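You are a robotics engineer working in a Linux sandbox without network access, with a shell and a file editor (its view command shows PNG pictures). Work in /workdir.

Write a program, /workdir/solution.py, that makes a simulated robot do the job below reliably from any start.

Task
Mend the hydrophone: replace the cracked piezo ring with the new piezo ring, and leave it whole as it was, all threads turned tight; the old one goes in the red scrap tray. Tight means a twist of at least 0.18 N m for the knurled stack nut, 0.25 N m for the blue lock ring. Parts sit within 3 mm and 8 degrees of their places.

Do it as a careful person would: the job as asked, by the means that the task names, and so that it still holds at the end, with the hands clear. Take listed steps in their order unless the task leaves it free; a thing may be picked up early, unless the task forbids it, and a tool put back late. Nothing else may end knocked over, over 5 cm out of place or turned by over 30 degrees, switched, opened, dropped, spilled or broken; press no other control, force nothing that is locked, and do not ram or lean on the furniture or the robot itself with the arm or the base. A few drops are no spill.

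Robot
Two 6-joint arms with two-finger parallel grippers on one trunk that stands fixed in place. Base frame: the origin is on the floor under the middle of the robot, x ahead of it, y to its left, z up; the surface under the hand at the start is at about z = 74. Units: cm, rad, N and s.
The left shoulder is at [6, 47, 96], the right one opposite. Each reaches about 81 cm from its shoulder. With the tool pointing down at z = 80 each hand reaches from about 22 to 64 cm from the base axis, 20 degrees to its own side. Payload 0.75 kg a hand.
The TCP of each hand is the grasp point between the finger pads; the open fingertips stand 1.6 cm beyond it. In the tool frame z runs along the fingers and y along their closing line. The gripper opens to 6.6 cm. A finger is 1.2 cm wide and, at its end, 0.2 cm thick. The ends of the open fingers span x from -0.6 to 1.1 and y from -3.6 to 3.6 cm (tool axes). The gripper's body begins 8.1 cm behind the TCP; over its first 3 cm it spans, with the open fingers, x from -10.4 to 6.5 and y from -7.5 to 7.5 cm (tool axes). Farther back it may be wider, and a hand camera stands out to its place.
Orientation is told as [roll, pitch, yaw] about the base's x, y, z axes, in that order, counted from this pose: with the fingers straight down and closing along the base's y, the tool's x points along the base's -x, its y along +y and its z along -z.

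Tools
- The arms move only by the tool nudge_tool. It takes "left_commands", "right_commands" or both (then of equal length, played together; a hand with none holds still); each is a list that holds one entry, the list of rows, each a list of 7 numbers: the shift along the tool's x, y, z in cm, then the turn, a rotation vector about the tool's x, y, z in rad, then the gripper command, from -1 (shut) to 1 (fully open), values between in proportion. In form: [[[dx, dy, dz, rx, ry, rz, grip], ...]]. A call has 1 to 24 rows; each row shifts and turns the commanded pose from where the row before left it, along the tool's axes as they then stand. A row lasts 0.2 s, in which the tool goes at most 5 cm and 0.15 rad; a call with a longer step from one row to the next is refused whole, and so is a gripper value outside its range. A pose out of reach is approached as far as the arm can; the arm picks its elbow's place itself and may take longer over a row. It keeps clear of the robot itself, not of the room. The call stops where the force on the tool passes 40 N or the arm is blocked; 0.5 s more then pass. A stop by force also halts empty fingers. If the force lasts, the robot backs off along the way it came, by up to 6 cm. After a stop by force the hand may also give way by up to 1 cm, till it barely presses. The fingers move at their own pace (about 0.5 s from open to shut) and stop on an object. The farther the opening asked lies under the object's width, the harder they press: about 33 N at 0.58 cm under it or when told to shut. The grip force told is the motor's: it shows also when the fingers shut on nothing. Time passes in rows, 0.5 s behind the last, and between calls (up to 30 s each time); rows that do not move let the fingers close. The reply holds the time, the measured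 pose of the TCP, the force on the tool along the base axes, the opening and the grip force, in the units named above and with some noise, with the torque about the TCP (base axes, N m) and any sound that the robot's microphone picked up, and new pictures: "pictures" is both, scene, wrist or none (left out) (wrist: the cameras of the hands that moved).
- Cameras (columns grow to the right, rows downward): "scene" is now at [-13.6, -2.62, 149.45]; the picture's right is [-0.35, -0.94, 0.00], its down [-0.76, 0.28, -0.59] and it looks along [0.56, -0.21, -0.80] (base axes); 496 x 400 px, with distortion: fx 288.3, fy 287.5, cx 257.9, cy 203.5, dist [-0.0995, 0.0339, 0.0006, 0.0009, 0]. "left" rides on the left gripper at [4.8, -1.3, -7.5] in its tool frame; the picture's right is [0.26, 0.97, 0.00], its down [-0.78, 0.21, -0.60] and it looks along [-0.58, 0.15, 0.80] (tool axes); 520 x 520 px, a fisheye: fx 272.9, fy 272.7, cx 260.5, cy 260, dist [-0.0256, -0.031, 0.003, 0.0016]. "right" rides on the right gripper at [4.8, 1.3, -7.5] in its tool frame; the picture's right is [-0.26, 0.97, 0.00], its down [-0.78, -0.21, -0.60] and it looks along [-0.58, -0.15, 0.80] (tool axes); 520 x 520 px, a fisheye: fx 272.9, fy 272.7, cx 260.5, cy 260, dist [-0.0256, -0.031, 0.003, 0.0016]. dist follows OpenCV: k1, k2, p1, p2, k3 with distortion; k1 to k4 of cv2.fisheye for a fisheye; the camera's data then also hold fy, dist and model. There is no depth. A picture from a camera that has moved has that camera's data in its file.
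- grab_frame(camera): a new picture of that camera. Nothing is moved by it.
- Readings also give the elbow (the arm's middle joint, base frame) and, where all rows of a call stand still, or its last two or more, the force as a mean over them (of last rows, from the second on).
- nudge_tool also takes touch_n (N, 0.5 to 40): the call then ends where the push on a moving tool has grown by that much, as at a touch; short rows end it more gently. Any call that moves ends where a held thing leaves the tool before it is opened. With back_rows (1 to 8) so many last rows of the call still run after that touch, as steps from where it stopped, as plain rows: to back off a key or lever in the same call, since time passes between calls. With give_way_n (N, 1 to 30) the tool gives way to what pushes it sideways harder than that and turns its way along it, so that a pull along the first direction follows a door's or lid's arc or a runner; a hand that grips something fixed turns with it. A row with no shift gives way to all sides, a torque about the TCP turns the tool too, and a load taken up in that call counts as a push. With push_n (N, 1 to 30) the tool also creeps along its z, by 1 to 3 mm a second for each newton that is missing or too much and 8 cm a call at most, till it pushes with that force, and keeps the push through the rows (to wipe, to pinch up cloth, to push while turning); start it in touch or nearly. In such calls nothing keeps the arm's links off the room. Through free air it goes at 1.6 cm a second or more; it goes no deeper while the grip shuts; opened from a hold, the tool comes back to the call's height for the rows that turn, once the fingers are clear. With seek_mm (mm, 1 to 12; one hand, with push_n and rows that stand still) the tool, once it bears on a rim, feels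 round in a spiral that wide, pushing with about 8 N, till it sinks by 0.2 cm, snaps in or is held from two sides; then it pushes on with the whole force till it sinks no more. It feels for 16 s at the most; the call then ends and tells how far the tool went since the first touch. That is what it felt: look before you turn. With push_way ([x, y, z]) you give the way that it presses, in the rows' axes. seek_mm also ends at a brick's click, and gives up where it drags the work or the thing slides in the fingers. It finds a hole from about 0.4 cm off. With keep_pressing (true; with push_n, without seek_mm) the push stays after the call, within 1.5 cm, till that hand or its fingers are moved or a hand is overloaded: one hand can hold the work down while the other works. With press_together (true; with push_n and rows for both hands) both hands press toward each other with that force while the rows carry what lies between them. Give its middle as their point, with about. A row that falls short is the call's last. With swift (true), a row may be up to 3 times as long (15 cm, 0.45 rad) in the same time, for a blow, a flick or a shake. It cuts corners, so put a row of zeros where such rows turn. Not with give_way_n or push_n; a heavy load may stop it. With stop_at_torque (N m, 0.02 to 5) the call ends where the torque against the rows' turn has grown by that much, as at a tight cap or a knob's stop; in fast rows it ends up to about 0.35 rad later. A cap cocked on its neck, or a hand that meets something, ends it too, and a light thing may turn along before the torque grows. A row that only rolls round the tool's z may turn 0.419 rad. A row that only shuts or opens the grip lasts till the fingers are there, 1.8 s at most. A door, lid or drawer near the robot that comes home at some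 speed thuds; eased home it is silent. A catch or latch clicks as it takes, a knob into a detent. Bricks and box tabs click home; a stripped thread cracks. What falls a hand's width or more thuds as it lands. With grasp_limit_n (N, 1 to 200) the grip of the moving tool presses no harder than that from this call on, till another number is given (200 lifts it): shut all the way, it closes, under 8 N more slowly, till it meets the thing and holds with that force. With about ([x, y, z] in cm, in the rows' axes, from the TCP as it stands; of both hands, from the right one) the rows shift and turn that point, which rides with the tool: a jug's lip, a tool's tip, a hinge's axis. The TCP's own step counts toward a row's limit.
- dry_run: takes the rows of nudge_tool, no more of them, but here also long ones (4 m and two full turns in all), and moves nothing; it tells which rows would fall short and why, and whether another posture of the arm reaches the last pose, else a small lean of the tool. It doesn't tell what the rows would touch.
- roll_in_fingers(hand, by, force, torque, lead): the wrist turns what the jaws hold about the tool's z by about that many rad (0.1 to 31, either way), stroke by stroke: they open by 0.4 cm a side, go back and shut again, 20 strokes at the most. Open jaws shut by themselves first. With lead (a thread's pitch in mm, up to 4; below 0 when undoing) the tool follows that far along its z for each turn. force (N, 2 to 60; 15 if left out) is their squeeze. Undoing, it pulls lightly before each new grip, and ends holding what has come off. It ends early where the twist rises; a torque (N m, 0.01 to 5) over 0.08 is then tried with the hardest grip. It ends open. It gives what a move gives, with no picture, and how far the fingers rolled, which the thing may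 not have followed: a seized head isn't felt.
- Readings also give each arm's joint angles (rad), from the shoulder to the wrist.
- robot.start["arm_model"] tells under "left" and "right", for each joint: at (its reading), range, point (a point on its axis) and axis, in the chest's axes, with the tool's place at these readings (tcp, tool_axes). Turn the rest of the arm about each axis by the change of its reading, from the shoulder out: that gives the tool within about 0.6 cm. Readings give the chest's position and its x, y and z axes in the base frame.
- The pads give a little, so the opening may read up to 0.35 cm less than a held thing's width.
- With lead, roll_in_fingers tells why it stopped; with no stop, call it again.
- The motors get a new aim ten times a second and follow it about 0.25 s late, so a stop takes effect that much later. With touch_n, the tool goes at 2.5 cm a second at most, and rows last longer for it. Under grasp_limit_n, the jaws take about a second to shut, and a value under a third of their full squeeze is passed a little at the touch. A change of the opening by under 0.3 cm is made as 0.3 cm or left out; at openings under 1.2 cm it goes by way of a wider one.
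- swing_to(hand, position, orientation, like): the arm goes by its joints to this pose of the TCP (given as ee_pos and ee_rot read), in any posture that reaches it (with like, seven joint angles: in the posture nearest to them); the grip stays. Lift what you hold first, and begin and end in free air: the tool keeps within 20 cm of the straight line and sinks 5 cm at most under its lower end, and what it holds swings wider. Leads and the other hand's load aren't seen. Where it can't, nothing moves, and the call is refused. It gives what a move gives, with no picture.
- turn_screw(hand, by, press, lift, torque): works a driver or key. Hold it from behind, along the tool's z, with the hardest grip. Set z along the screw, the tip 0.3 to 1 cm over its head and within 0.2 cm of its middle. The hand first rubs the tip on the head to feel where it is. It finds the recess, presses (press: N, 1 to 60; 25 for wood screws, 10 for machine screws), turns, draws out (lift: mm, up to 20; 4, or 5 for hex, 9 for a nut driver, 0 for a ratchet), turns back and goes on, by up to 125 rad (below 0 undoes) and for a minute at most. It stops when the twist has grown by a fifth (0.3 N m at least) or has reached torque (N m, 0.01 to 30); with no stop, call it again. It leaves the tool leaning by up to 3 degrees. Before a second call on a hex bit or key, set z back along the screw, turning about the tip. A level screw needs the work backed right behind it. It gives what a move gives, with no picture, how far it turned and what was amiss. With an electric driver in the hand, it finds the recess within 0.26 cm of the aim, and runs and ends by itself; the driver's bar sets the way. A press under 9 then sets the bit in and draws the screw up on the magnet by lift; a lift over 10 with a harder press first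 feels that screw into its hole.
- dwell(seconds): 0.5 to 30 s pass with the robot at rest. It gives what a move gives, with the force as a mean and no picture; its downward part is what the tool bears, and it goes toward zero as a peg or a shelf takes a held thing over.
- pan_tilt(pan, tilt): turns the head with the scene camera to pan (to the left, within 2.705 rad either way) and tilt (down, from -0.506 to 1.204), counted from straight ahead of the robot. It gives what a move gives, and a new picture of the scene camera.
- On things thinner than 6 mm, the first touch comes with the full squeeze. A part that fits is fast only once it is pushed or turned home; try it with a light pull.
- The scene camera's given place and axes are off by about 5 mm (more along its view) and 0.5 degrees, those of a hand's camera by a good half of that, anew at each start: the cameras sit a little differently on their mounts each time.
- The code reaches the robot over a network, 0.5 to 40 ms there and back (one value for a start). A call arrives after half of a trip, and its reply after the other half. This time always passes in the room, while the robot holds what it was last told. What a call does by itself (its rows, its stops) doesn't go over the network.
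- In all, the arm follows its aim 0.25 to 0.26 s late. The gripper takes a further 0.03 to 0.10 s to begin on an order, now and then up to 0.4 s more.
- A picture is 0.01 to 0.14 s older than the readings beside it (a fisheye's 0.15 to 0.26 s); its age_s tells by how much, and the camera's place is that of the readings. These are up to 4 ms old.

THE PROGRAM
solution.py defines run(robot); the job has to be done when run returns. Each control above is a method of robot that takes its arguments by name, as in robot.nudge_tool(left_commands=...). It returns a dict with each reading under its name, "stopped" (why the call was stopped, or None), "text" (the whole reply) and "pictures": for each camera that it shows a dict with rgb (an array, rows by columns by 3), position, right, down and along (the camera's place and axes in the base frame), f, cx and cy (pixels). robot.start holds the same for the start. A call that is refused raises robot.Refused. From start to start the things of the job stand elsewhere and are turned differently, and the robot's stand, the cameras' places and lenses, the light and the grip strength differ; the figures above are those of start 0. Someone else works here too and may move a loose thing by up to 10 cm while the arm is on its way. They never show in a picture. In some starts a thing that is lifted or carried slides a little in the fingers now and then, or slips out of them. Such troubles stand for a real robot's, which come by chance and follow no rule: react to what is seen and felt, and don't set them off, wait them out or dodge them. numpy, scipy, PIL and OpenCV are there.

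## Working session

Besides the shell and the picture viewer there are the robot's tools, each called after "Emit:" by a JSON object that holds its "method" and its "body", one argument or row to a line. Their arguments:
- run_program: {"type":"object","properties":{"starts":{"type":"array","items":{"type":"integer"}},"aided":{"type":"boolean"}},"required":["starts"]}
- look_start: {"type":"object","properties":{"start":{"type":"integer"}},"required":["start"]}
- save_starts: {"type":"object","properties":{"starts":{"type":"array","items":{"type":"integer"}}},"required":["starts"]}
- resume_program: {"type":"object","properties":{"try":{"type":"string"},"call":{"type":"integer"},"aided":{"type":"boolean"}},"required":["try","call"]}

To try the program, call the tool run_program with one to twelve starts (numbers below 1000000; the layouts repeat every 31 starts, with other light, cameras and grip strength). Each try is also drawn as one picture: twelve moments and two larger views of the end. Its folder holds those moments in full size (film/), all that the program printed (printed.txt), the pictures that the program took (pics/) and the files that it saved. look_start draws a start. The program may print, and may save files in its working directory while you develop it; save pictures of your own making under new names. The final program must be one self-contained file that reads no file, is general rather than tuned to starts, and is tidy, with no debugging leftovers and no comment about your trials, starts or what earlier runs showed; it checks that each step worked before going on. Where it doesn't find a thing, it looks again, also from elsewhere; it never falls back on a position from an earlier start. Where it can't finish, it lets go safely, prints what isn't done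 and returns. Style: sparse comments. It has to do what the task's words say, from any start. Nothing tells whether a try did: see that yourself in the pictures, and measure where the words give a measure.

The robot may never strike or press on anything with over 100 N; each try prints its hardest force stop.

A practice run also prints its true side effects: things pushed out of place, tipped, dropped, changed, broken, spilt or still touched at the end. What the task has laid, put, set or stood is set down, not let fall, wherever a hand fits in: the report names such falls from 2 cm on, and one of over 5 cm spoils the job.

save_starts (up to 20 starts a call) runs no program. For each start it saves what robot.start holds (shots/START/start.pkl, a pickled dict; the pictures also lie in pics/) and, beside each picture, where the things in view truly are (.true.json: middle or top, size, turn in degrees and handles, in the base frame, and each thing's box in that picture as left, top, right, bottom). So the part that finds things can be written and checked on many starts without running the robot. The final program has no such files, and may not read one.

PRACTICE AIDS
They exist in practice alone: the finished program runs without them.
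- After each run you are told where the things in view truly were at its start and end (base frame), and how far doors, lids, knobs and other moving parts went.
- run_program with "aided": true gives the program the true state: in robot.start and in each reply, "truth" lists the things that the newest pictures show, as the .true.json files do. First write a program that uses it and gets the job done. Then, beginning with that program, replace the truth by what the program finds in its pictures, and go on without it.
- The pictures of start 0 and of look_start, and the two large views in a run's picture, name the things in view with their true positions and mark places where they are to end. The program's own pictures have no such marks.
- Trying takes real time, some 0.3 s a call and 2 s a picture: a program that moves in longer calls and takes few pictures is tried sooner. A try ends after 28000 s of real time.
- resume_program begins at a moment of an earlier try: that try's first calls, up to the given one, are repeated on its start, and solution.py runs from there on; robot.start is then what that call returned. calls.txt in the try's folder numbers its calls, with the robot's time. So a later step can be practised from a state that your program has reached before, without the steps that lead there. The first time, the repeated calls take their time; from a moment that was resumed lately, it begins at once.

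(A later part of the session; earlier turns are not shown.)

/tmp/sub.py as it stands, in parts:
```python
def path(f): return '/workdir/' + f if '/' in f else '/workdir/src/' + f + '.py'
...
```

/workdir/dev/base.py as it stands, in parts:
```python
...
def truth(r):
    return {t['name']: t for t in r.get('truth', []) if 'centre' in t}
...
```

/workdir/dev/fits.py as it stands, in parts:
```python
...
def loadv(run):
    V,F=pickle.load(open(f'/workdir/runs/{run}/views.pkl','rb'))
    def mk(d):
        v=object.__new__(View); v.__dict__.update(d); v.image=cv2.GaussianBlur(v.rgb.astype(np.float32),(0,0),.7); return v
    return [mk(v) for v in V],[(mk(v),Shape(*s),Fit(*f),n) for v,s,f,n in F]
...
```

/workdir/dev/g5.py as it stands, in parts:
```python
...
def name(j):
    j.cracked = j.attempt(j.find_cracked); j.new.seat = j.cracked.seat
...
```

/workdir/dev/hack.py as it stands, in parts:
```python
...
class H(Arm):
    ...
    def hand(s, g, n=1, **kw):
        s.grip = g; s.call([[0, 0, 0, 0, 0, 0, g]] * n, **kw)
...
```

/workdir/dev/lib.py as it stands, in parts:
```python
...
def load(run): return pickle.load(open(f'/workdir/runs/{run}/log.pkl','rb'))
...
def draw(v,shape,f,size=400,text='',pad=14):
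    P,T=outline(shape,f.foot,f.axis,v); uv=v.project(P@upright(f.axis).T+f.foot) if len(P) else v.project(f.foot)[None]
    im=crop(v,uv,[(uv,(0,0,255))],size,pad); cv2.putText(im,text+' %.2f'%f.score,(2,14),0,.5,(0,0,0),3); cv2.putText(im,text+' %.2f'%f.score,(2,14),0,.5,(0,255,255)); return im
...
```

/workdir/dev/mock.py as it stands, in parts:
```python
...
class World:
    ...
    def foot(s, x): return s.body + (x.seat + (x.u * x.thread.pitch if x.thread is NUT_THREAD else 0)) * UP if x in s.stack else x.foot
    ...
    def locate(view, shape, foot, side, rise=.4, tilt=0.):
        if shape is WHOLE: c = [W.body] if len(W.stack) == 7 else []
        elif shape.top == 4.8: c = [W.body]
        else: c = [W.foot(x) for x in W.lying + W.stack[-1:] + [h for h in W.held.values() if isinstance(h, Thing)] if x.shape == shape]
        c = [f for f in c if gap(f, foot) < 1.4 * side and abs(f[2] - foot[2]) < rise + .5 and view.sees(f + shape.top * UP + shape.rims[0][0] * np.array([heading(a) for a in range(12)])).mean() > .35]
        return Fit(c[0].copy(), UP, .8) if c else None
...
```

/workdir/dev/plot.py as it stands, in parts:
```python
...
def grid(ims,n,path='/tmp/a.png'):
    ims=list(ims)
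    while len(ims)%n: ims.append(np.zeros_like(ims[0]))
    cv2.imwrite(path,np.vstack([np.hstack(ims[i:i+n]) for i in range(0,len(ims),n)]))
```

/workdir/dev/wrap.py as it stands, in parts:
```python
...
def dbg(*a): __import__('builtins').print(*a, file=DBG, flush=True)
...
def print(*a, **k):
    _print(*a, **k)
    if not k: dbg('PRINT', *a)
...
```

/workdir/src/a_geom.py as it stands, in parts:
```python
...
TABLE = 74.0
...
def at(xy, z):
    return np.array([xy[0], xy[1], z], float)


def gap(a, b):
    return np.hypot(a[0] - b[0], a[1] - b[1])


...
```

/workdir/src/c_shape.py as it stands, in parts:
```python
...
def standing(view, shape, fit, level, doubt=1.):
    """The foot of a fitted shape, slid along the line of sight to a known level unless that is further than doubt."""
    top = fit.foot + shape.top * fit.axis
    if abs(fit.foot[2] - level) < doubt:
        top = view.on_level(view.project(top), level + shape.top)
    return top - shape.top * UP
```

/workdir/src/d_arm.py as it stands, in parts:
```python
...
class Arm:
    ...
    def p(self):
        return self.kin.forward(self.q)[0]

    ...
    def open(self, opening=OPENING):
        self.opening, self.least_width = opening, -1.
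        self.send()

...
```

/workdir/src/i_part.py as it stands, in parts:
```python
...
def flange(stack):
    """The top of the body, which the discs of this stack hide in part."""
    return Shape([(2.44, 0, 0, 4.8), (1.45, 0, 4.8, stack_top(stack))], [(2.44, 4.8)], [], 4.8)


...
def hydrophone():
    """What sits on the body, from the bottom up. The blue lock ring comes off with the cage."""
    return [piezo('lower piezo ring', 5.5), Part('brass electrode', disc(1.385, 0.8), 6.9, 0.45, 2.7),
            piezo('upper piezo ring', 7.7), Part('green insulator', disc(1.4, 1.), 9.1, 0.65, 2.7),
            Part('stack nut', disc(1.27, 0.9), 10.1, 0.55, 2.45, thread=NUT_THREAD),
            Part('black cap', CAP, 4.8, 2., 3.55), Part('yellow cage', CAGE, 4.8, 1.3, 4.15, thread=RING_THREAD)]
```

```bash
cd /workdir; sed -n '/name done/,/off4 done/p' runs/040_start1/dbg.txt | tail -28 | cut -c1-200;  sed -n '/on0 done/,/#345/p' runs/040_start1/dbg.txt | cut -c1-200
```

```text
     settle #184 True [-0.09 -0.02  0.2 ] bias [-0.04 -0.    0.16]
   grip #185 r [44.7  -8.58 85.14] yaw -98 F [3.2, 1.1, -0.5] T [0.09, -0.02, 0.07] w 2.4
     turn #186 u 4.76 yaw 3.28 False [44.87 -8.57 85.21] Tz -0.09 Fz -0.1 2.4 nut [44.7, -8.6, 85.1] y-101 t0 [44.0, -8.3, 79.5] y68 t0
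     settle #187 True [-0.13 -0.04  0.18] bias [-0.04 -0.    0.16]
   grip #188 r [44.65 -8.54 85.25] yaw -98 F [-1.6, -1.1, -0.2] T [0.15, -0.17, 0.08] w 2.4
     turn #189 u 5.55 yaw 3.28 False [44.87 -8.61 85.27] Tz -0.08 Fz 0.0 2.4 nut [44.7, -8.6, 85.2] y-174 t1 [44.0, -8.3, 79.5] y68 t0
     shift #190 to [44.87 -8.61 86.57] off [-0.07 -0.07 -0.08] F [1.3, 1.5, -4.9] nut [44.6, -8.7, 86.4] y-174 t1  y68 t0
     comes_up 1.3 True
     shift #191 to [44.84 -8.52 86.99] off [-0.14 -0.04  0.16] F [-3.2, -3.7, -2.2] nut [44.5, -8.6, 87.0] y-174 t2  y68 t0
   !! #192 stopped in row 5 (right hand): the held thing left the tool None
PRINT Trying again: the right hand lost its load at [ 44.6 -12.7  89.1].
   strays [ 47.25 -28.75  74.  ] [ 64. -25.  74.] [69.5  -6.75 74.  ] [69.5  -3.75 74.  ]
     fit #196 h0.9 [ 47.25 -28.75  74.  ] tilt [0. 0.] s 0.00
     fit #196 h0.9 [ 64. -25.  74.] tilt [0. 0.] s 0.00
     fit #196 h0.9 [68.97 -5.61 75.3 ] tilt [-0.4 -0.6] s 0.47
     fit #196 h0.9 [70.6  -5.22 74.  ] tilt [-0.1 -0.3] s 0.46
     fit #196 h0.9 [67.29 -5.79 72.43] tilt [-0.1 -0.7] s 0.51
     fit #196 h0.9 [49.31 -8.52 74.  ] tilt [0. 0.] s 0.00
     fit #196 h0.9 [48.32 -5.04 75.05] tilt [ 0.  -0.1] s 0.39
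     fit #196 h0.9 [46.22 -4.27 74.  ] tilt [0. 0.] s 0.00
     fit #196 h0.9 [44.37 -3.01 73.18] tilt [ 0.1 -0. ] s 0.40
     fit #196 h0.9 [41.22 -5.9  74.  ] tilt [0. 0.] s 0.00
     fit #196 h0.9 [40.37 -8.52 74.  ] tilt [0. 0.] s 0.00
     fit #196 h0.9 [ 41.22 -11.15  74.  ] tilt [0. 0.] s 0.00
     fit #196 h0.9 [ 43.45 -12.77  74.  ] tilt [0. 0.] s 0.00
     fit #196 h0.9 [ 46.22 -12.77  74.  ] tilt [0. 0.] s 0.00
     fit #196 h0.9 [ 48.45 -11.15  74.  ] tilt [0. 0.] s 0.00
== off4 done #196 t=422 real 1165 calls 1088 body [44.0, -8.4, 79.5] y68 t0
== on0 done #263 t=543 real 1416 calls 1332 body [44.0, -8.4, 79.5] y68 t0
     fit #265 h0.8 [ 38.75 -24.55  73.9 ] tilt [0.3 0.5] s 0.79
     fit #265 h1.0 [ 43.58 -28.25  73.7 ] tilt [-0.3 -0. ] s 0.70
     fit #265 h1.4 [ 39.9  -18.11  73.9 ] tilt [-0.3 -1.2] s 0.78
     fit #265 h1.4 [ 38.49 -30.91  73.7 ] tilt [-0.2  0.5] s 0.71
     settle #266 True [0.08 0.22 0.16] bias [-0.12 -0.08 -0.33]
     settle #267 True [0.08 0.17 0.08] bias [-0.15 -0.14 -0.36]
   grip #268 r [ 38.81 -24.4   74.43] yaw 87 F [2.1, 2.1, -0.2] T [-0.06, 0.05, -0.02] w 2.55
     fit #270 h0.8 [41.91 -7.64 86.4 ] tilt [2.1 0.1] s 0.67
     fit #270 h4.8 [44.78 -8.68 73.99] tilt [ 0.2 -0.1] s 0.82
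   lined up brass electrode [44.8  -8.68 84.9 ] hang [ 0.18 -0.03  0.43] tilt [0. 0. 0.] electrode [41.8, -7.6, 86.8] y-58 t1
     settle #273 False [-0.1  -0.07 -0.05] bias [-0.1  -0.11  0.11]
     shift #274 to [44.61 -8.65 84.63] off [-0.04 -0.02  0.22] F [1.6, 1.8, 1.9] electrode [44.6, -8.7, 84.8] y-58 t1  y68 t0
     shift #275 to [44.61 -8.65 83.55] off [-0.07 -0.02  0.37] F [1.1, 1.4, 2.1] electrode [44.6, -8.7, 83.9] y-58 t1  y68 t0
     shift #276 to [44.61 -8.65 82.62] off [-0.07  0.06  0.49] F [-1.3, -0.6, 1.7] electrode [44.6, -8.6, 83.1] y-58 t1  y68 t0
     WIGGLE #278 off [-0.21 -0.13 -0.22] F [2.8, 6.1, -3.6] electrode [44.5, -8.8, 82.9] y-58 t1  y67 t0
   lowered brass electrode to 1.56
     shift #279 to [44.61 -8.65 86.33] off [-0.16 -0.07  0.18] F [0.1, 0.7, -3.5] electrode [44.6, -8.7, 86.3] y-57 t4  y67 t0
     fit #281 h0.8 [41.66 -7.31 86.81] tilt [ 5.6 -2.1] s 0.71
     fit #281 h4.8 [44.6  -8.79 73.91] tilt [0.1 0. ] s 0.88
   lined up brass electrode [44.62 -8.8  84.9 ] hang [0.33 0.01 0.43] tilt [0. 0. 0.] electrode [41.6, -7.3, 87.2] y-58 t4
     settle #283 True [-0.02 -0.04  0.2 ] bias [-0.06 -0.05 -0.16]
     shift #284 to [44.31 -8.67 84.63] off [ 0.09 -0.06  0.04] F [-0.1, 0.2, 1.8] electrode [44.5, -8.7, 84.4] y-58 t4  y67 t0
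     shift #285 to [44.31 -8.67 83.37] off [ 0.08 -0.03  0.03] F [1.6, 0.2, 1.2] electrode [44.5, -8.7, 83.2] y-58 t4  y67 t0
     shift #286 to [44.31 -8.67 82.1 ] off [ 0.12 -0.03  0.09] F [1.2, 0.6, 2.4] electrode [44.5, -8.7, 81.9] y-57 t4  y67 t0
     shift #287 to [44.31 -8.67 80.89] off [ 0.1  -0.02  0.64] F [-4.8, -4.7, 7.5] electrode [44.5, -8.7, 81.3] y-57 t0  y67 t0
   lowered brass electrode to 0.20
     fit #290 h0.8 [44.54 -8.71 80.81] tilt [0.9 0.9] s 0.64
== on1 done #290 t=592 real 1543 calls 1455 body [43.8, -8.5, 79.5] y67 t0
     fit #292 h1.4 [ 39.87 -18.31  73.87] tilt [-1.1  0.4] s 0.76
     fit #292 h7.8 [ 49.87 -18.39  74.08] tilt [ 0.2 -0.1] s 0.70
     fit #292 h1.4 [ 38.46 -31.28  73.61] tilt [1. 1.] s 0.79
     settle #293 True [0.07 0.07 0.26] bias [-0.08 -0.07 -0.34]
     settle #295 True [0.05 0.08 0.05] bias [-0.14 -0.15 -0.44]
   grip #296 r [ 39.86 -18.18  74.5 ] yaw 10 F [0.6, 0.8, -0.1] T [-0.09, 0.03, -0.02] w 2.62
     fit #298 h1.4 [41.4  -7.64 86.02] tilt [-0.5  2. ] s 0.62
     fit #298 h4.8 [44.61 -8.83 73.84] tilt [ 0.1 -0.1] s 0.90
   lined up upper piezo ring [44.62 -8.85 84.9 ] hang [ 0.15 -0.07  0.49] tilt [0. 0. 0.] piezo r [41.3, -7.6, 86.8] y89 t1
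     settle #300 True [-0.02  0.05 -0.21] bias [-0.16 -0.16 -0.3 ]
     shift #301 to [44.46 -8.86 84.69] off [-0.06  0.05 -0.27] F [1.4, 1.0, 2.7] piezo r [44.5, -8.8, 84.7] y90 t1  y67 t0
     shift #302 to [44.46 -8.86 83.13] off [-0.03  0.05 -0.05] F [1.6, 2.9, 2.6] piezo r [44.5, -8.8, 83.3] y90 t1  y67 t0
     shift #303 to [44.46 -8.86 81.78] off [0.05 0.13 0.4 ] F [0.8, 1.5, 8.6] piezo r [44.6, -8.8, 82.4] y89 t1  y68 t0
   lowered upper piezo ring to -0.02
     fit #306 h1.4 [44.55 -8.76 81.46] tilt [ 0.1 -0.6] s 0.51
== on2 done #306 t=620 real 1625 calls 1534 body [43.8, -8.5, 79.5] y67 t0
     fit #308 h1.0 [ 43.29 -28.45  73.69] tilt [-0.2  0.1] s 0.69
     fit #308 h7.0 [ 49.62 -29.54  74.02] tilt [-0. -0.] s 0.65
     fit #308 h1.4 [ 38.37 -30.89  73.73] tilt [ 0.6 -0.1] s 0.67
     settle #309 True [-0.07  0.15 -0.11] bias [-0.14 -0.21 -0.27]
     settle #310 True [-0.02  0.17  0.11] bias [-0.13 -0.27 -0.3 ]
   grip #311 r [ 43.4  -28.22  74.15] yaw -4 F [-2.0, -1.6, 1.6] T [-0.11, 0.1, -0.04] w 2.65
     fit #313 h1.0 [41.5  -7.93 86.93] tilt [2.5 1.3] s 0.59
     fit #313 h4.8 [44.63 -8.82 73.95] tilt [ 0.2 -0. ] s 0.81
   lined up green insulator [44.64 -8.83 84.9 ] hang [ 0.01 -0.1  -0.11] tilt [0. 0. 0.] insulator [42.0, -8.2, 87.2] y84 t0
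     settle #316 True [-0.03 -0.04 -0.15] bias [-0.15 -0.06 -0.11]
     shift #317 to [44.59 -8.92 84.09] off [0.13 0.09 1.  ] F [0.2, 1.7, 15.1] insulator [45.2, -9.0, 85.5] y84 t1  y67 t0
     WIGGLE #319 off [-0.2  -0.22  0.01] F [-2.0, -0.6, -3.0] insulator [44.9, -9.3, 85.5] y84 t0  y67 t0
   lowered green insulator to 2.10
     shift #320 to [44.59 -8.92 85.79] off [-0.04 -0.1   0.02] F [-7.8, -7.6, -0.3] insulator [45.0, -9.2, 86.2] y84 t0  y67 t0
     fit #322 h1.0 [41.31 -7.44 86.58] tilt [2.3 0.3] s 0.57
     fit #322 h4.8 [44.61 -8.82 73.96] tilt [0.3 0. ] s 0.91
   lined up green insulator [44.63 -8.82 84.9 ] hang [ 0.02 -0.1  -0.11] tilt [0. 0. 0.] insulator [41.8, -7.7, 86.8] y84 t0
     settle #325 True [ 0.02  0.03 -0.01] bias [-0.15 -0.03 -0.06]
     shift #326 to [44.59 -8.9  84.09] off [0.07 0.05 0.99] F [2.1, 1.8, 14.4] insulator [45.1, -9.0, 85.4] y84 t1  y67 t0
     WIGGLE #328 off [-0.26 -0.34  0.  ] F [-3.0, -2.5, -4.0] insulator [44.8, -9.4, 85.5] y84 t0  y67 t0
   lowered green insulator to 2.09
     shift #329 to [44.58 -8.9  85.79] off [-0.05 -0.16 -0.02] F [-7.7, -8.5, -0.5] insulator [45.0, -9.2, 86.1] y84 t1  y67 t0
     fit #331 h1.0 [41.18 -7.49 86.76] tilt [2.6 0.6] s 0.59
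     fit #331 h4.8 [44.63 -8.8  73.9 ] tilt [0.2 0.1] s 0.89
   lined up green insulator [44.65 -8.81 84.9 ] hang [ 0.02 -0.1  -0.11] tilt [0. 0. 0.] insulator [41.6, -7.7, 87.0] y84 t0
     settle #333 True [ 0.    0.   -0.01] bias [-0.11 -0.03 -0.33]
     shift #334 to [44.6  -8.89 84.09] off [0.11 0.08 0.99] F [1.3, 0.8, 15.7] insulator [45.2, -9.0, 85.5] y84 t1  y67 t0
     WIGGLE #336 off [ 0.02  0.03 -0.  ] F [5.5, 8.2, -0.7] insulator [45.1, -9.0, 85.5] y85 t1  y67 t0
   lowered green insulator to 2.09
     shift #337 to [44.6  -8.89 85.79] off [-0.09 -0.04 -0.38] F [0.7, 0.3, -4.7] insulator [45.0, -9.1, 85.8] y85 t0  y67 t0
     fit #339 h1.0 [41.45 -7.46 86.48] tilt [2.5 0.2] s 0.58
     fit #339 h4.8 [44.62 -8.77 73.96] tilt [0.4 0. ] s 0.86
   lined up green insulator [44.65 -8.77 84.9 ] hang [ 0.02 -0.1  -0.11] tilt [0. 0. 0.] insulator [41.9, -7.7, 86.7] y84 t0
     settle #340 True [ 0.   -0.05  0.03] bias [-0.11 -0.02 -0.34]
     shift #341 to [44.6  -8.86 84.09] off [0.29 0.15 1.  ] F [2.3, -0.5, 14.7] insulator [45.3, -8.9, 85.5] y85 t1  y67 t0
     WIGGLE #343 off [ 0.09 -0.13 -0.02] F [4.4, 4.7, -0.3] insulator [45.1, -9.2, 85.4] y85 t1  y67 t0
   lowered green insulator to 2.08
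     shift #344 to [44.6  -8.86 85.79] off [-0.1   0.07 -0.15] F [5.4, 3.8, -2.3] insulator [45.0, -9.0, 86.0] y85 t1  y67 t0
PRINT Trying again: the green insulator does not go on.
     shift #345 to [44.5  -8.78 86.94] off [-0.1  -0.08 -0.37] F [0.2, 0.6, -4.0] insulator [44.9, -9.0, 86.9] y85 t1  y67 t0
```

```bash
cd /workdir; cat dev/fits.py; grep -n "fit #" runs/040_start1/dbg.txt | awk '{print NR-1, $0}' | grep "#308 \|#313 \|#322 \|#37[0-9] \|#38[0-2] \|#196 h0.9 .67\|#270 \|#47[89] \|#48[0-9] " | cut -c1-120
```

```text
from lib import *
def loadv(run):
    V,F=pickle.load(open(f'/workdir/runs/{run}/views.pkl','rb'))
    def mk(d):
        v=object.__new__(View); v.__dict__.update(d); v.image=cv2.GaussianBlur(v.rgb.astype(np.float32),(0,0),.7); return v
    return [mk(v) for v in V],[(mk(v),Shape(*s),Fit(*f),n) for v,s,f,n in F]
if __name__=='__main__':
    V,F=loadv(sys.argv[1]); sel=eval(sys.argv[2]) if len(sys.argv)>2 else range(len(F)); size=int(sys.argv[4]) if len(sys.argv)>4 else 260
    F=[F[i]+(i,) for i in sel if i<len(F)]
    grid([cv2.rotate(draw(v,s,f,size,'%d #%d'%(i,n)),cv2.ROTATE_180) if 0 else draw(v,s,f,size,'%d #%d'%(i,n)) for v,s,f,n,i in F],int(sys.argv[3]) if len(sys.argv)>3 else 6)
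59 180:     fit #196 h0.9 [67.29 -5.79 72.43] tilt [-0.1 -0.7] s 0.51
90 267:     fit #270 h0.8 [41.91 -7.64 86.4 ] tilt [2.1 0.1] s 0.67
91 268:     fit #270 h4.8 [44.78 -8.68 73.99] tilt [ 0.2 -0.1] s 0.82
101 304:     fit #308 h1.0 [ 43.29 -28.45  73.69] tilt [-0.2  0.1] s 0.69
102 305:     fit #308 h7.0 [ 49.62 -29.54  74.02] tilt [-0. -0.] s 0.65
103 306:     fit #308 h1.4 [ 38.37 -30.89  73.73] tilt [ 0.6 -0.1] s 0.67
104 310:     fit #313 h1.0 [41.5  -7.93 86.93] tilt [2.5 1.3] s 0.59
105 311:     fit #313 h4.8 [44.63 -8.82 73.95] tilt [ 0.2 -0. ] s 0.81
106 318:     fit #322 h1.0 [41.31 -7.44 86.58] tilt [2.3 0.3] s 0.57
107 319:     fit #322 h4.8 [44.61 -8.82 73.96] tilt [0.3 0. ] s 0.91
114 356:     fit #373 h1.0 [ 43.75 -28.32  73.74] tilt [-0.2  0. ] s 0.68
115 357:     fit #373 h7.0 [ 49.63 -29.55  74.03] tilt [-0.1 -0.1] s 0.66
116 358:     fit #373 h1.4 [ 38.39 -30.9   73.71] tilt [ 0.4 -0.6] s 0.66
117 362:     fit #378 h1.0 [41.58 -7.4  86.85] tilt [2.  0.2] s 0.57
118 363:     fit #378 h4.8 [44.63 -8.78 73.92] tilt [0.2 0.1] s 0.89
136 442:     fit #479 h1.0 [42.32 -7.94 86.49] tilt [3.4 0.5] s 0.51
137 443:     fit #479 h4.8 [44.82 -8.91 73.96] tilt [0.2 0.1] s 0.87
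138 449:     fit #485 h1.0 [44.84 -8.89 83.08] tilt [ 0.6 -0.7] s 0.74
```

```bash
cd /workdir/dev; python fits.py 040_start1 "[59,90,101,104,106,114,117,136]" 4 380
```

```text
(no output)
```

View /tmp/a.png

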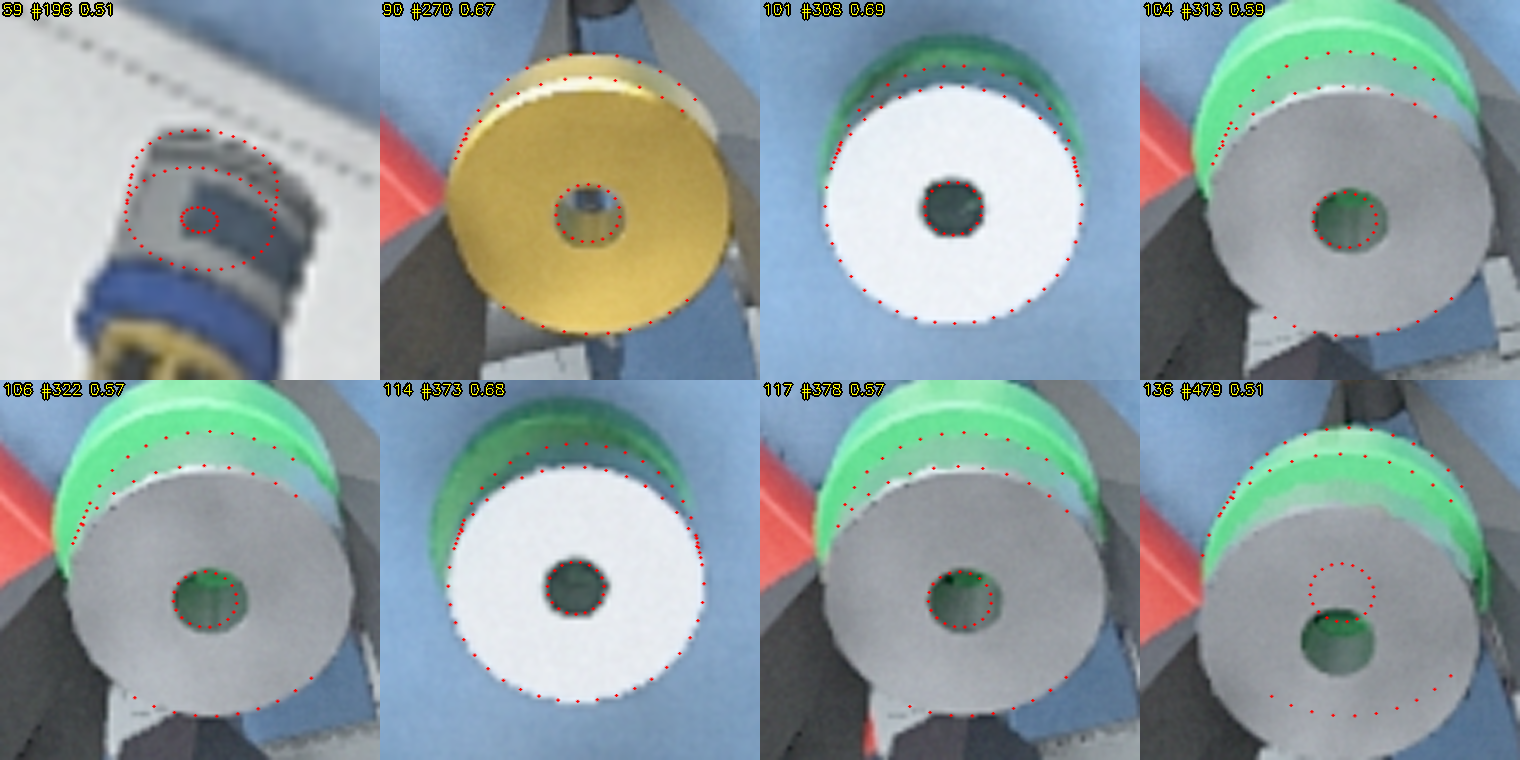

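```bash
cd /workdir/dev; cat > t2.py <<'EOF'
from fits import *
ims=[]
for run in ['040_start5','040_start14','040_start16','040_start48','040_start1']:
    V,F=loadv(run)
    L=[(v,s,f,n) for v,s,f,n in F if abs(s.top-1.0)<1e-6 and f.score>.4]
    top=[x for x in L if 82.5<x[2].foot[2]<84]; low=[x for x in L if x[2].foot[2]<75]; hi=[x for x in L if x[2].foot[2]>85]
    for v,s,f,n in top[:1]+top[1:2]+low[-1:]+hi[:1]+top[-1:]: ims.append(draw(v,s,f,300,'%s #%d'%(run[9:],n)))
grid(ims,5)
EOF
python t2.py; python - <<'EOF'
import pickle,sys
sys.path.insert(0,'/workdir/dev')
L=pickle.load(open('/workdir/runs/040_start1/log.pkl','rb'))
for i in (196,200,308,313):
    print(i,[(t['name'],t.get('centre'),t.get('size'),t.get('tilt')) for t in L[i][2].get('truth',[]) if any(k in t['name'] for k in ('insul','nut','wash','spring'))])
EOF
```

```text
196 [('green insulator', [44.7, -8.7, 83.6], [2.8, 2.7, 1.0], 0), ('knurled stack nut', [44.7, -8.7, 85.1], [2.6, 2.5, 0.9], 0)]
200 [('green insulator', [44.7, -8.7, 83.6], [2.8, 2.7, 1.0], 0), ('knurled stack nut', [44.7, -8.7, 85.1], [2.6, 2.5, 0.9], 0)]
308 [('green insulator', [42.8, -28.3, 74.5], [2.8, 2.7, 1.0], 0), ('knurled stack nut', [42.8, -28.2, 75.4], [2.6, 2.5, 0.9], 0), ('pink piezo washer', [45.1, -51.1, 74.4], [2.3, 2.2, 0.8], 0)]
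313 [('green insulator', [42.0, -8.2, 87.2], [2.8, 2.7, 1.0], 0), ('knurled stack nut', [41.8, -8.2, 88.1], [2.6, 2.5, 0.9], 0)]
```

View /tmp/a.png

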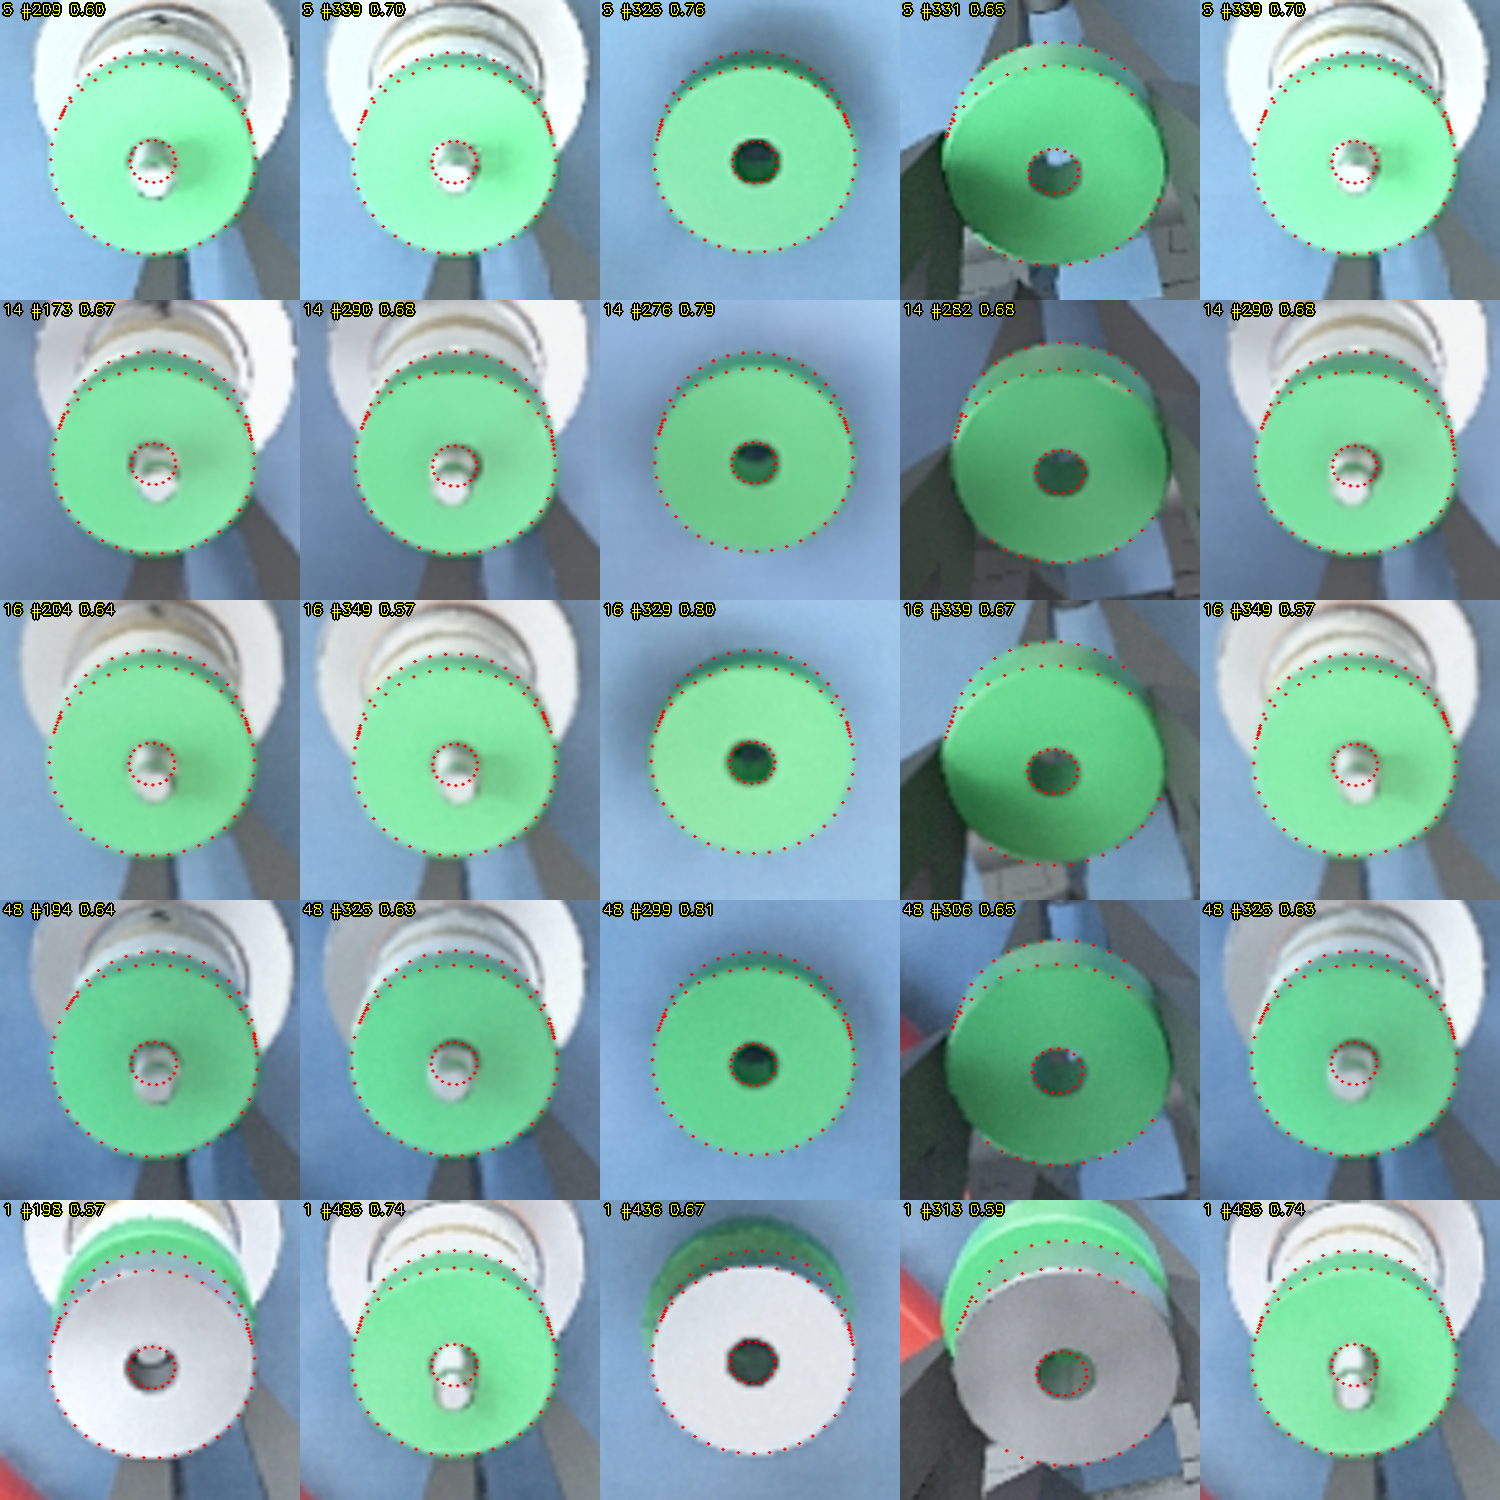

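```bash
cd /workdir/dev; cat > t3.py <<'EOF'
from fits import *
import re
for d in sorted(glob.glob('/workdir/runs/03[789]*')+glob.glob('/workdir/runs/040*')):
    if not os.path.exists(d+'/log.pkl'): continue
    txt=open(d+'/dbg.txt').read()
    if 'resumed' in txt or d.endswith(('039_start43','039_start46')): continue
    ev=[(int(m.group(1))) for m in re.finditer(r'!! #(\d+) [^\n]*left the tool',txt)]
    if not ev: continue
    L=pickle.load(open(d+'/log.pkl','rb'))
    for n in ev:
        side='left' if 'left_commands' in L[n][1] else 'right'; p=np.array(L[n][2][side+'_ee_pos'])
        prev=L[n-1][2][side+'_ee_pos']; w=L[n-1][2][side+'_grip_width']
        seen={}
        for k in range(n+1,min(n+16,len(L))):
            for t in L[k][2].get('truth',[]):
                if 'centre' in t and any(x in t['name'] for x in ('piezo ring','nut','insul','electr','phone cap','cage')) and gap(t['centre'],p)<12 and t['centre'][2]<86: seen.setdefault((t['name'].split()[-1],round(t['centre'][2])),(t['centre'],t['tilt']))
        print(d[14:],n,'from',prev,'at',p,'w',w,[(k[0],*v) for k,v in seen.items() if v[0][2]<78.5 or v[1]>5 or abs(v[0][2]-85.1)<.2])
EOF
python t3.py | cut -c1-330
```

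```text
038_start2 79 from [31.57, -1.96, 75.88] at [31.79 -2.45 90.71] w 2.74 [('ring', [33.2, -3.9, 74.7], 0)]
038_start2 295 from [45.05, 8.61, 84.84] at [45.06  8.6  88.08] w 2.72 [('cage', [49.8, 18.8, 77.9], 0), ('cap', [42.5, 18.6, 77.5], 0)]
038_start2 347 from [33.75, 25.55, 75.65] at [33.43 25.89 90.28] w 2.66 [('ring', [28.2, 30.6, 74.7], 180), ('electrode', [30.4, 22.2, 74.4], 0), ('insulator', [36.5, 21.2, 74.5], 0), ('nut', [32.6, 17.4, 74.4], 0), ('cap', [42.5, 18.6, 77.5], 0)]
038_start2 384 from [30.66, 21.57, 75.95] at [34.37 17.54 90.51] w 2.69 [('electrode', [31.8, 22.1, 74.4], 0), ('insulator', [36.5, 21.2, 74.5], 0), ('nut', [32.6, 17.4, 74.4], 0), ('cap', [42.5, 18.6, 77.5], 0), ('ring', [41.6, 24.6, 74.7], 0)]
038_start2 486 from [45.29, 9.4, 86.04] at [45.3   9.49 86.07] w 2.38 [('ring', [45.5, 9.9, 80.2], 180), ('cage', [49.8, 18.8, 77.9], 0), ('cap', [42.5, 18.6, 77.5], 0)]
038_start2 506 from [45.31, 9.94, 86.13] at [45.32 10.06 86.16] w 2.38 [('ring', [45.4, 10.0, 80.2], 180), ('cage', [49.8, 18.8, 77.9], 0), ('cap', [42.5, 18.6, 77.5], 0)]
038_start2 537 from [45.91, 10.75, 85.96] at [45.86 10.92 86.03] w 2.38 []
038_start6 204 from [35.81, -1.95, 88.17] at [41.62 -8.31 90.26] w 2.43 [('cage', [49.2, -14.0, 77.9], 0), ('nut', [39.9, -6.9, 74.4], 0)]
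038_start7 421 from [48.13, -19.59, 81.93] at [37.34 -4.41 96.46] w 4.2 [('cage', [42.4, -9.8, 77.9], 0)]
039_start1 269 from [39.94, -18.89, 75.96] at [ 39.95 -18.01  90.58] w 2.7 [('ring', [39.9, -9.4, 74.7], 0), ('insulator', [43.4, -28.4, 74.5], 0), ('cage', [49.5, -18.7, 77.9], 0), ('nut', [43.4, -22.3, 74.4], 0)]
039_start14 177 from [40.65, 0.47, 77.35] at [40.79  0.66 77.37] w 1.1 []
039_start14 363 from [38.88, -7.04, 90.51] at [39.12 -7.07 85.48] w 6.6 []
039_start18 85 from [41.97, -12.94, 80.23] at [ 42.54 -13.44  80.17] w 6.6 []
039_start18 337 from [42.42, -13.96, 86.08] at [ 43.04 -14.23  86.02] w 2.4 [('cage', [47.7, -20.0, 77.9], 0), ('cap', [42.9, -24.8, 77.5], 0)]
039_start2 231 from [44.97, -8.1, 87.62] at [38.34 -9.48 90.6 ] w 2.69 [('ring', [30.5, -2.9, 74.7], 0), ('electrode', [38.5, -12.7, 74.4], 0), ('ring', [32.8, -7.6, 76.4], 0)]
040_start1 192 from [44.32, -8.6, 88.58] at [ 44.33 -12.43  90.56] w 2.4 [('cage', [49.8, -18.3, 77.9], 0), ('nut', [44.7, -8.7, 85.1], 0), ('insulator', [44.6, -8.7, 85.0], 0)]
040_start18 275 from [36.98, -27.29, 76.23] at [ 36.95 -27.17  86.86] w 2.62 [('ring', [37.6, -28.5, 74.7], 0), ('insulator', [47.8, -29.7, 74.5], 0), ('nut', [34.2, -19.7, 74.4], 0), ('cap', [42.9, -24.7, 77.5], 0)]
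040_start33 226 from [44.99, -7.97, 82.6] at [45.34 -7.73 88.29] w 2.72 [('insulator', [34.4, -5.1, 74.5], 0), ('cage', [49.2, -18.7, 77.9], 0), ('nut', [36.7, -12.7, 74.4], 0)]
040_start33 521 from [29.65, -8.86, 76.38] at [29.96 -9.49 90.02] w 2.72 [('ring', [26.0, -7.1, 74.7], 180)]
040_start5 264 from [35.06, -26.82, 75.92] at [ 35.07 -27.03  90.88] w 2.62 [('ring', [36.7, -33.5, 74.7], 180), ('insulator', [41.0, -17.3, 74.5], 0), ('nut', [44.8, -27.0, 74.4], 0)]
```

```bash
cd /workdir/dev; cat > t4.py <<'EOF'
from fits import *
H=hydrophone(); rows=[]
for run in sys.argv[1:]:
    V,F=loadv(run); done=set()
    for v,s,f,n in F:
        if s.top>2 or n in done or v.hand is None or not 78<f.foot[2]<85.3 or gap(v.hand[0],f.foot)>2.2 or v.hand[2]<3.5: continue
        done.add(n)
        i=int(np.argmin([abs(p.seat+TABLE-f.foot[2])+9*(abs(p.height-s.top)>.01) for p in H[:5]])); part=H[i]
        base=locate(v,flange(H[:i+1]),at(v.hand[0],TABLE),1.,.3)
        if not base: print(run,n,part.name,'no base'); continue
        axis=standing(v,flange(H[:i+1]),base,TABLE); ray=f.foot+s.top*f.axis-v.p
        k=((axis-v.p)[:2]@ray[:2])/(ray[:2]@ray[:2]); X=v.p+k*ray
        T=[t for t in v.truth.values() if gap(t['centre'],f.foot)<2 and t['centre'][2]>79.6 and t['size'][2]<2]; tz=max(t['centre'][2]+t['size'][2]/2 for t in T) if T else 0
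        print(run[9:],n,part.name[:9],'base s %.2f'%base.score,'fit s %.2f'%f.score,'size dz %.2f'%(f.foot[2]+s.top-tz),'parallax dz %.2f'%(X[2]-tz),'miss %.2f'%gap(X,axis),'true-level %.2f'%(tz-s.top-TABLE-part.seat))
EOF
export OMP_NUM_THREADS=1; python t4.py 040_start1 040_start5 040_start14 040_start42 > /tmp/a.txt & python t4.py 040_start16 040_start19 040_start33 040_start44; wait; cat /tmp/a.txt
```

```text
16 161 stack nut base s 0.73 fit s 0.72 size dz -0.06 parallax dz 0.47 miss 0.05 true-level -0.05
16 166 stack nut base s 0.80 fit s 0.72 size dz -0.09 parallax dz 0.48 miss 0.06 true-level -0.05
16 204 green ins base s 0.70 fit s 0.64 size dz -0.13 parallax dz 0.45 miss 0.02 true-level -0.00
16 219 upper pie base s 0.78 fit s 0.70 size dz -0.12 parallax dz 0.36 miss 0.00 true-level 0.00
16 232 brass ele base s 0.69 fit s 0.60 size dz -0.15 parallax dz -0.08 miss 0.01 true-level 0.00
16 246 lower pie base s 0.68 fit s 0.59 size dz -0.13 parallax dz -0.18 miss 0.03 true-level 0.00
16 289 lower pie base s 0.68 fit s 0.55 size dz 0.26 parallax dz -1.05 miss 0.11 true-level 0.00
16 308 brass ele base s 0.70 fit s 0.62 size dz -0.28 parallax dz -0.13 miss 0.04 true-level 0.00
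16 327 upper pie base s 0.67 fit s 0.64 size dz -0.04 parallax dz -0.15 miss 0.05 true-level 0.00
16 349 green ins base s 0.75 fit s 0.57 size dz -0.14 parallax dz -0.25 miss 0.01 true-level -0.00
16 394 stack nut base s 0.68 fit s 0.73 size dz -0.05 parallax dz -0.00 miss 0.03 true-level -0.05
19 146 stack nut base s 0.69 fit s 0.75 size dz -0.05 parallax dz -0.06 miss 0.04 true-level -0.05
19 151 stack nut base s 0.81 fit s 0.74 size dz -0.03 parallax dz 0.38 miss 0.02 true-level -0.05
19 196 green ins base s 0.75 fit s 0.61 size dz -0.12 parallax dz 0.35 miss 0.07 true-level -0.00
19 208 upper pie base s 0.72 fit s 0.68 size dz -0.15 parallax dz 0.23 miss 0.10 true-level 0.00
19 220 brass ele base s 0.75 fit s 0.63 size dz -0.06 parallax dz 0.25 miss 0.05 true-level 0.00
19 232 lower pie base s 0.70 fit s 0.58 size dz -0.39 parallax dz -0.29 miss 0.06 true-level 0.00
19 259 lower pie base s 0.72 fit s 0.63 size dz -0.09 parallax dz -0.29 miss 0.02 true-level 0.00
19 274 brass ele base s 0.70 fit s 0.65 size dz -0.15 parallax dz -0.17 miss 0.04 true-level 0.00
19 290 upper pie base s 0.79 fit s 0.65 size dz -0.11 parallax dz 0.27 miss 0.01 true-level 0.00
19 305 green ins base s 0.68 fit s 0.70 size dz -0.13 parallax dz 0.21 miss 0.02 true-level -0.00
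19 350 stack nut base s 0.69 fit s 0.71 size dz -0.03 parallax dz -0.09 miss 0.04 true-level -0.05
33 140 stack nut base s 0.73 fit s 0.75 size dz -0.03 parallax dz -0.18 miss 0.06 true-level -0.05
33 145 stack nut base s 0.68 fit s 0.76 size dz 0.01 parallax dz 0.27 miss 0.01 true-level -0.05
33 185 green ins base s 0.76 fit s 0.64 size dz -0.08 parallax dz 0.13 miss 0.05 true-level -0.00
33 197 upper pie base s 0.67 fit s 0.68 size dz -0.16 parallax dz -0.26 miss 0.09 true-level 0.00
33 209 brass ele base s 0.75 fit s 0.56 size dz 0.07 parallax dz -0.17 miss 0.06 true-level 0.00
33 221 lower pie base s 0.77 fit s 0.69 size dz -0.11 parallax dz -0.33 miss 0.06 true-level 0.00
33 231 lower pie base s 0.78 fit s 0.69 size dz -0.42 parallax dz -0.11 miss 0.01 true-level 0.00
33 232 lower pie base s 0.77 fit s 0.69 size dz -0.38 parallax dz -0.11 miss 0.00 true-level 0.00
33 264 lower pie base s 0.76 fit s 0.66 size dz -0.10 parallax dz -0.37 miss 0.00 true-level 0.00
33 294 brass ele base s 0.79 fit s 0.59 size dz -0.10 parallax dz -0.32 miss 0.01 true-level 0.00
33 321 upper pie base s 0.73 fit s 0.71 size dz -0.21 parallax dz -0.13 miss 0.00 true-level 0.00
33 343 green ins base s 0.71 fit s 0.62 size dz -0.04 parallax dz 0.25 miss 0.04 true-level -0.00
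33 396 stack nut base s 0.72 fit s 0.75 size dz 0.06 parallax dz -0.17 miss 0.07 true-level -0.05
44 129 stack nut base s 0.72 fit s 0.71 size dz -0.05 parallax dz 0.44 miss 0.08 true-level -0.05
44 134 stack nut base s 0.78 fit s 0.74 size dz -0.08 parallax dz 0.50 miss 0.08 true-level -0.05
44 170 green ins base s 0.77 fit s 0.70 size dz -0.14 parallax dz 0.35 miss 0.10 true-level -0.00
44 182 upper pie base s 0.74 fit s 0.69 size dz -0.15 parallax dz 0.30 miss 0.10 true-level 0.00
44 194 brass ele base s 0.71 fit s 0.61 size dz -0.19 parallax dz 0.37 miss 0.06 true-level 0.00
44 206 lower pie base s 0.70 fit s 0.62 size dz 0.01 parallax dz -0.24 miss 0.08 true-level 0.00
44 232 lower pie base s 0.70 fit s 0.63 size dz -0.14 parallax dz -0.09 miss 0.08 true-level 0.00
44 249 brass ele base s 0.75 fit s 0.68 size dz -0.11 parallax dz 0.12 miss 0.07 true-level 0.00
44 264 upper pie base s 0.72 fit s 0.71 size dz 0.12 parallax dz -0.20 miss 0.03 true-level 0.00
44 284 green ins base s 0.72 fit s 0.63 size dz -0.04 parallax dz 0.09 miss 0.01 true-level -0.00
44 339 stack nut base s 0.71 fit s 0.73 size dz -0.01 parallax dz 0.04 miss 0.04 true-level -0.05
1 153 stack nut base s 0.87 fit s 0.79 size dz -0.02 parallax dz 0.06 miss 0.03 true-level -0.05
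1 158 stack nut base s 0.78 fit s 0.78 size dz -0.02 parallax dz 0.09 miss 0.03 true-level -0.05
1 198 green ins base s 0.79 fit s 0.57 size dz -1.05 parallax dz 0.02 miss 0.03 true-level 1.45
1 210 upper pie base s 0.81 fit s 0.67 size dz -0.06 parallax dz -0.12 miss 0.03 true-level 0.00
1 222 brass ele base s 0.80 fit s 0.58 size dz -0.22 parallax dz -0.08 miss 0.10 true-level 0.00
1 234 lower pie base s 0.88 fit s 0.64 size dz -0.08 parallax dz -0.19 miss 0.06 true-level 0.00
1 263 lower pie base s 0.84 fit s 0.53 size dz 0.38 parallax dz -0.97 miss 0.10 true-level 0.00
1 290 brass ele base s 0.84 fit s 0.64 size dz -0.09 parallax dz 0.11 miss 0.01 true-level 0.00
1 306 upper pie base s 0.87 fit s 0.51 size dz -0.24 parallax dz -0.11 miss 0.07 true-level 0.00
1 485 green ins base s 0.90 fit s 0.74 size dz -0.02 parallax dz -0.16 miss 0.02 true-level -0.00
5 160 stack nut base s 0.87 fit s 0.77 size dz -0.02 parallax dz 0.28 miss 0.05 true-level -0.05
5 165 stack nut base s 0.86 fit s 0.75 size dz -0.06 parallax dz 0.34 miss 0.04 true-level -0.05
5 209 green ins base s 0.83 fit s 0.60 size dz -0.05 parallax dz 0.19 miss 0.06 true-level -0.00
5 221 upper pie base s 0.76 fit s 0.70 size dz -0.04 parallax dz 0.18 miss 0.05 true-level 0.00
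5 233 brass ele base s 0.76 fit s 0.64 size dz -0.20 parallax dz -0.15 miss 0.09 true-level 0.00
5 245 lower pie base s 0.75 fit s 0.59 size dz -0.55 parallax dz -0.35 miss 0.09 true-level 0.00
5 247 lower pie base s 0.76 fit s 0.67 size dz 0.09 parallax dz -0.38 miss 0.02 true-level 0.00
5 285 lower pie base s 0.81 fit s 0.56 size dz 0.45 parallax dz 0.14 miss 0.01 true-level 0.00
5 304 brass ele base s 0.82 fit s 0.63 size dz -0.15 parallax dz 0.06 miss 0.08 true-level 0.00
5 323 upper pie base s 0.80 fit s 0.66 size dz -0.10 parallax dz 0.29 miss 0.03 true-level 0.00
5 339 green ins base s 0.82 fit s 0.70 size dz -0.09 parallax dz 0.39 miss 0.05 true-level -0.00
5 384 stack nut base s 0.75 fit s 0.78 size dz -0.09 parallax dz 0.31 miss 0.02 true-level -0.05
14 132 stack nut base s 0.71 fit s 0.70 size dz 0.04 parallax dz 0.44 miss 0.05 true-level -0.05
14 137 stack nut base s 0.72 fit s 0.76 size dz 0.03 parallax dz 0.39 miss 0.07 true-level -0.05
14 173 green ins base s 0.68 fit s 0.67 size dz -0.09 parallax dz -0.12 miss 0.13 true-level -0.00
14 186 upper pie base s 0.76 fit s 0.72 size dz -0.11 parallax dz 0.37 miss 0.10 true-level 0.00
14 198 brass ele base s 0.72 fit s 0.56 size dz -0.29 parallax dz 0.30 miss 0.10 true-level 0.00
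14 210 lower pie base s 0.70 fit s 0.72 size dz -0.32 parallax dz -0.26 miss 0.09 true-level 0.00
14 239 lower pie base s 0.77 fit s 0.52 size dz -0.14 parallax dz 0.01 miss 0.01 true-level 0.00
14 256 brass ele base s 0.70 fit s 0.55 size dz -0.14 parallax dz -0.15 miss 0.03 true-level 0.00
14 274 upper pie base s 0.68 fit s 0.66 size dz 0.04 parallax dz -0.21 miss 0.01 true-level 0.00
14 290 green ins base s 0.78 fit s 0.68 size dz -0.07 parallax dz 0.36 miss 0.02 true-level -0.00
14 341 stack nut base s 0.76 fit s 0.77 size dz -0.02 parallax dz 0.49 miss 0.03 true-level -0.05
42 133 stack nut base s 0.78 fit s 0.80 size dz 0.05 parallax dz -0.03 miss 0.04 true-level -0.05
42 138 stack nut base s 0.86 fit s 0.79 size dz 0.03 parallax dz 0.39 miss 0.07 true-level -0.05
42 179 green ins base s 0.75 fit s 0.70 size dz -0.04 parallax dz 0.20 miss 0.06 true-level -0.00
42 191 upper pie base s 0.67 fit s 0.77 size dz -0.14 parallax dz -0.22 miss 0.01 true-level 0.00
42 203 brass ele base s 0.81 fit s 0.63 size dz -0.08 parallax dz 0.24 miss 0.04 true-level 0.00
42 226 lower pie base s 0.70 fit s 0.71 size dz -0.38 parallax dz -0.25 miss 0.01 true-level 0.00
42 274 lower pie base s 0.74 fit s 0.50 size dz 0.08 parallax dz 0.39 miss 0.07 true-level 0.00
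42 296 brass ele base s 0.72 fit s 0.62 size dz 0.19 parallax dz -0.08 miss 0.03 true-level 0.00
42 313 upper pie base s 0.71 fit s 0.64 size dz -0.13 parallax dz -0.21 miss 0.07 true-level 0.00
42 330 green ins base s 0.67 fit s 0.65 size dz -0.04 parallax dz -0.23 miss 0.02 true-level -0.00
42 385 stack nut base s 0.80 fit s 0.79 size dz -0.00 parallax dz -0.03 miss 0.06 true-level -0.05
```

```bash
cd /workdir/dev; cat > t2.py <<'EOF'
from fits import *
ims=[]
for run in ['040_start5','040_start33','038_start2']:
    V,F=loadv(run); last=None
    for v,s,f,n in F:
        if abs(s.top-1.4)<1e-6 and f.score>.55 and f.foot[2]<75 and gap(v.hand[0],f.foot)<3:
            T=[(k,t) for k,t in v.truth.items() if gap(t['centre'],f.foot)<2 and 'ring' in k]
            if T and (run,T[0][0],T[0][1]['tilt'])!=last:
                last=(run,T[0][0],T[0][1]['tilt']); ims.append(draw(v,s,f,250,'%s #%d %s t%d'%(run[9:],n,T[0][0][:5],T[0][1]['tilt'])))
grid(ims[:18],6)
EOF
python t2.py
```

```text
(no output)
```

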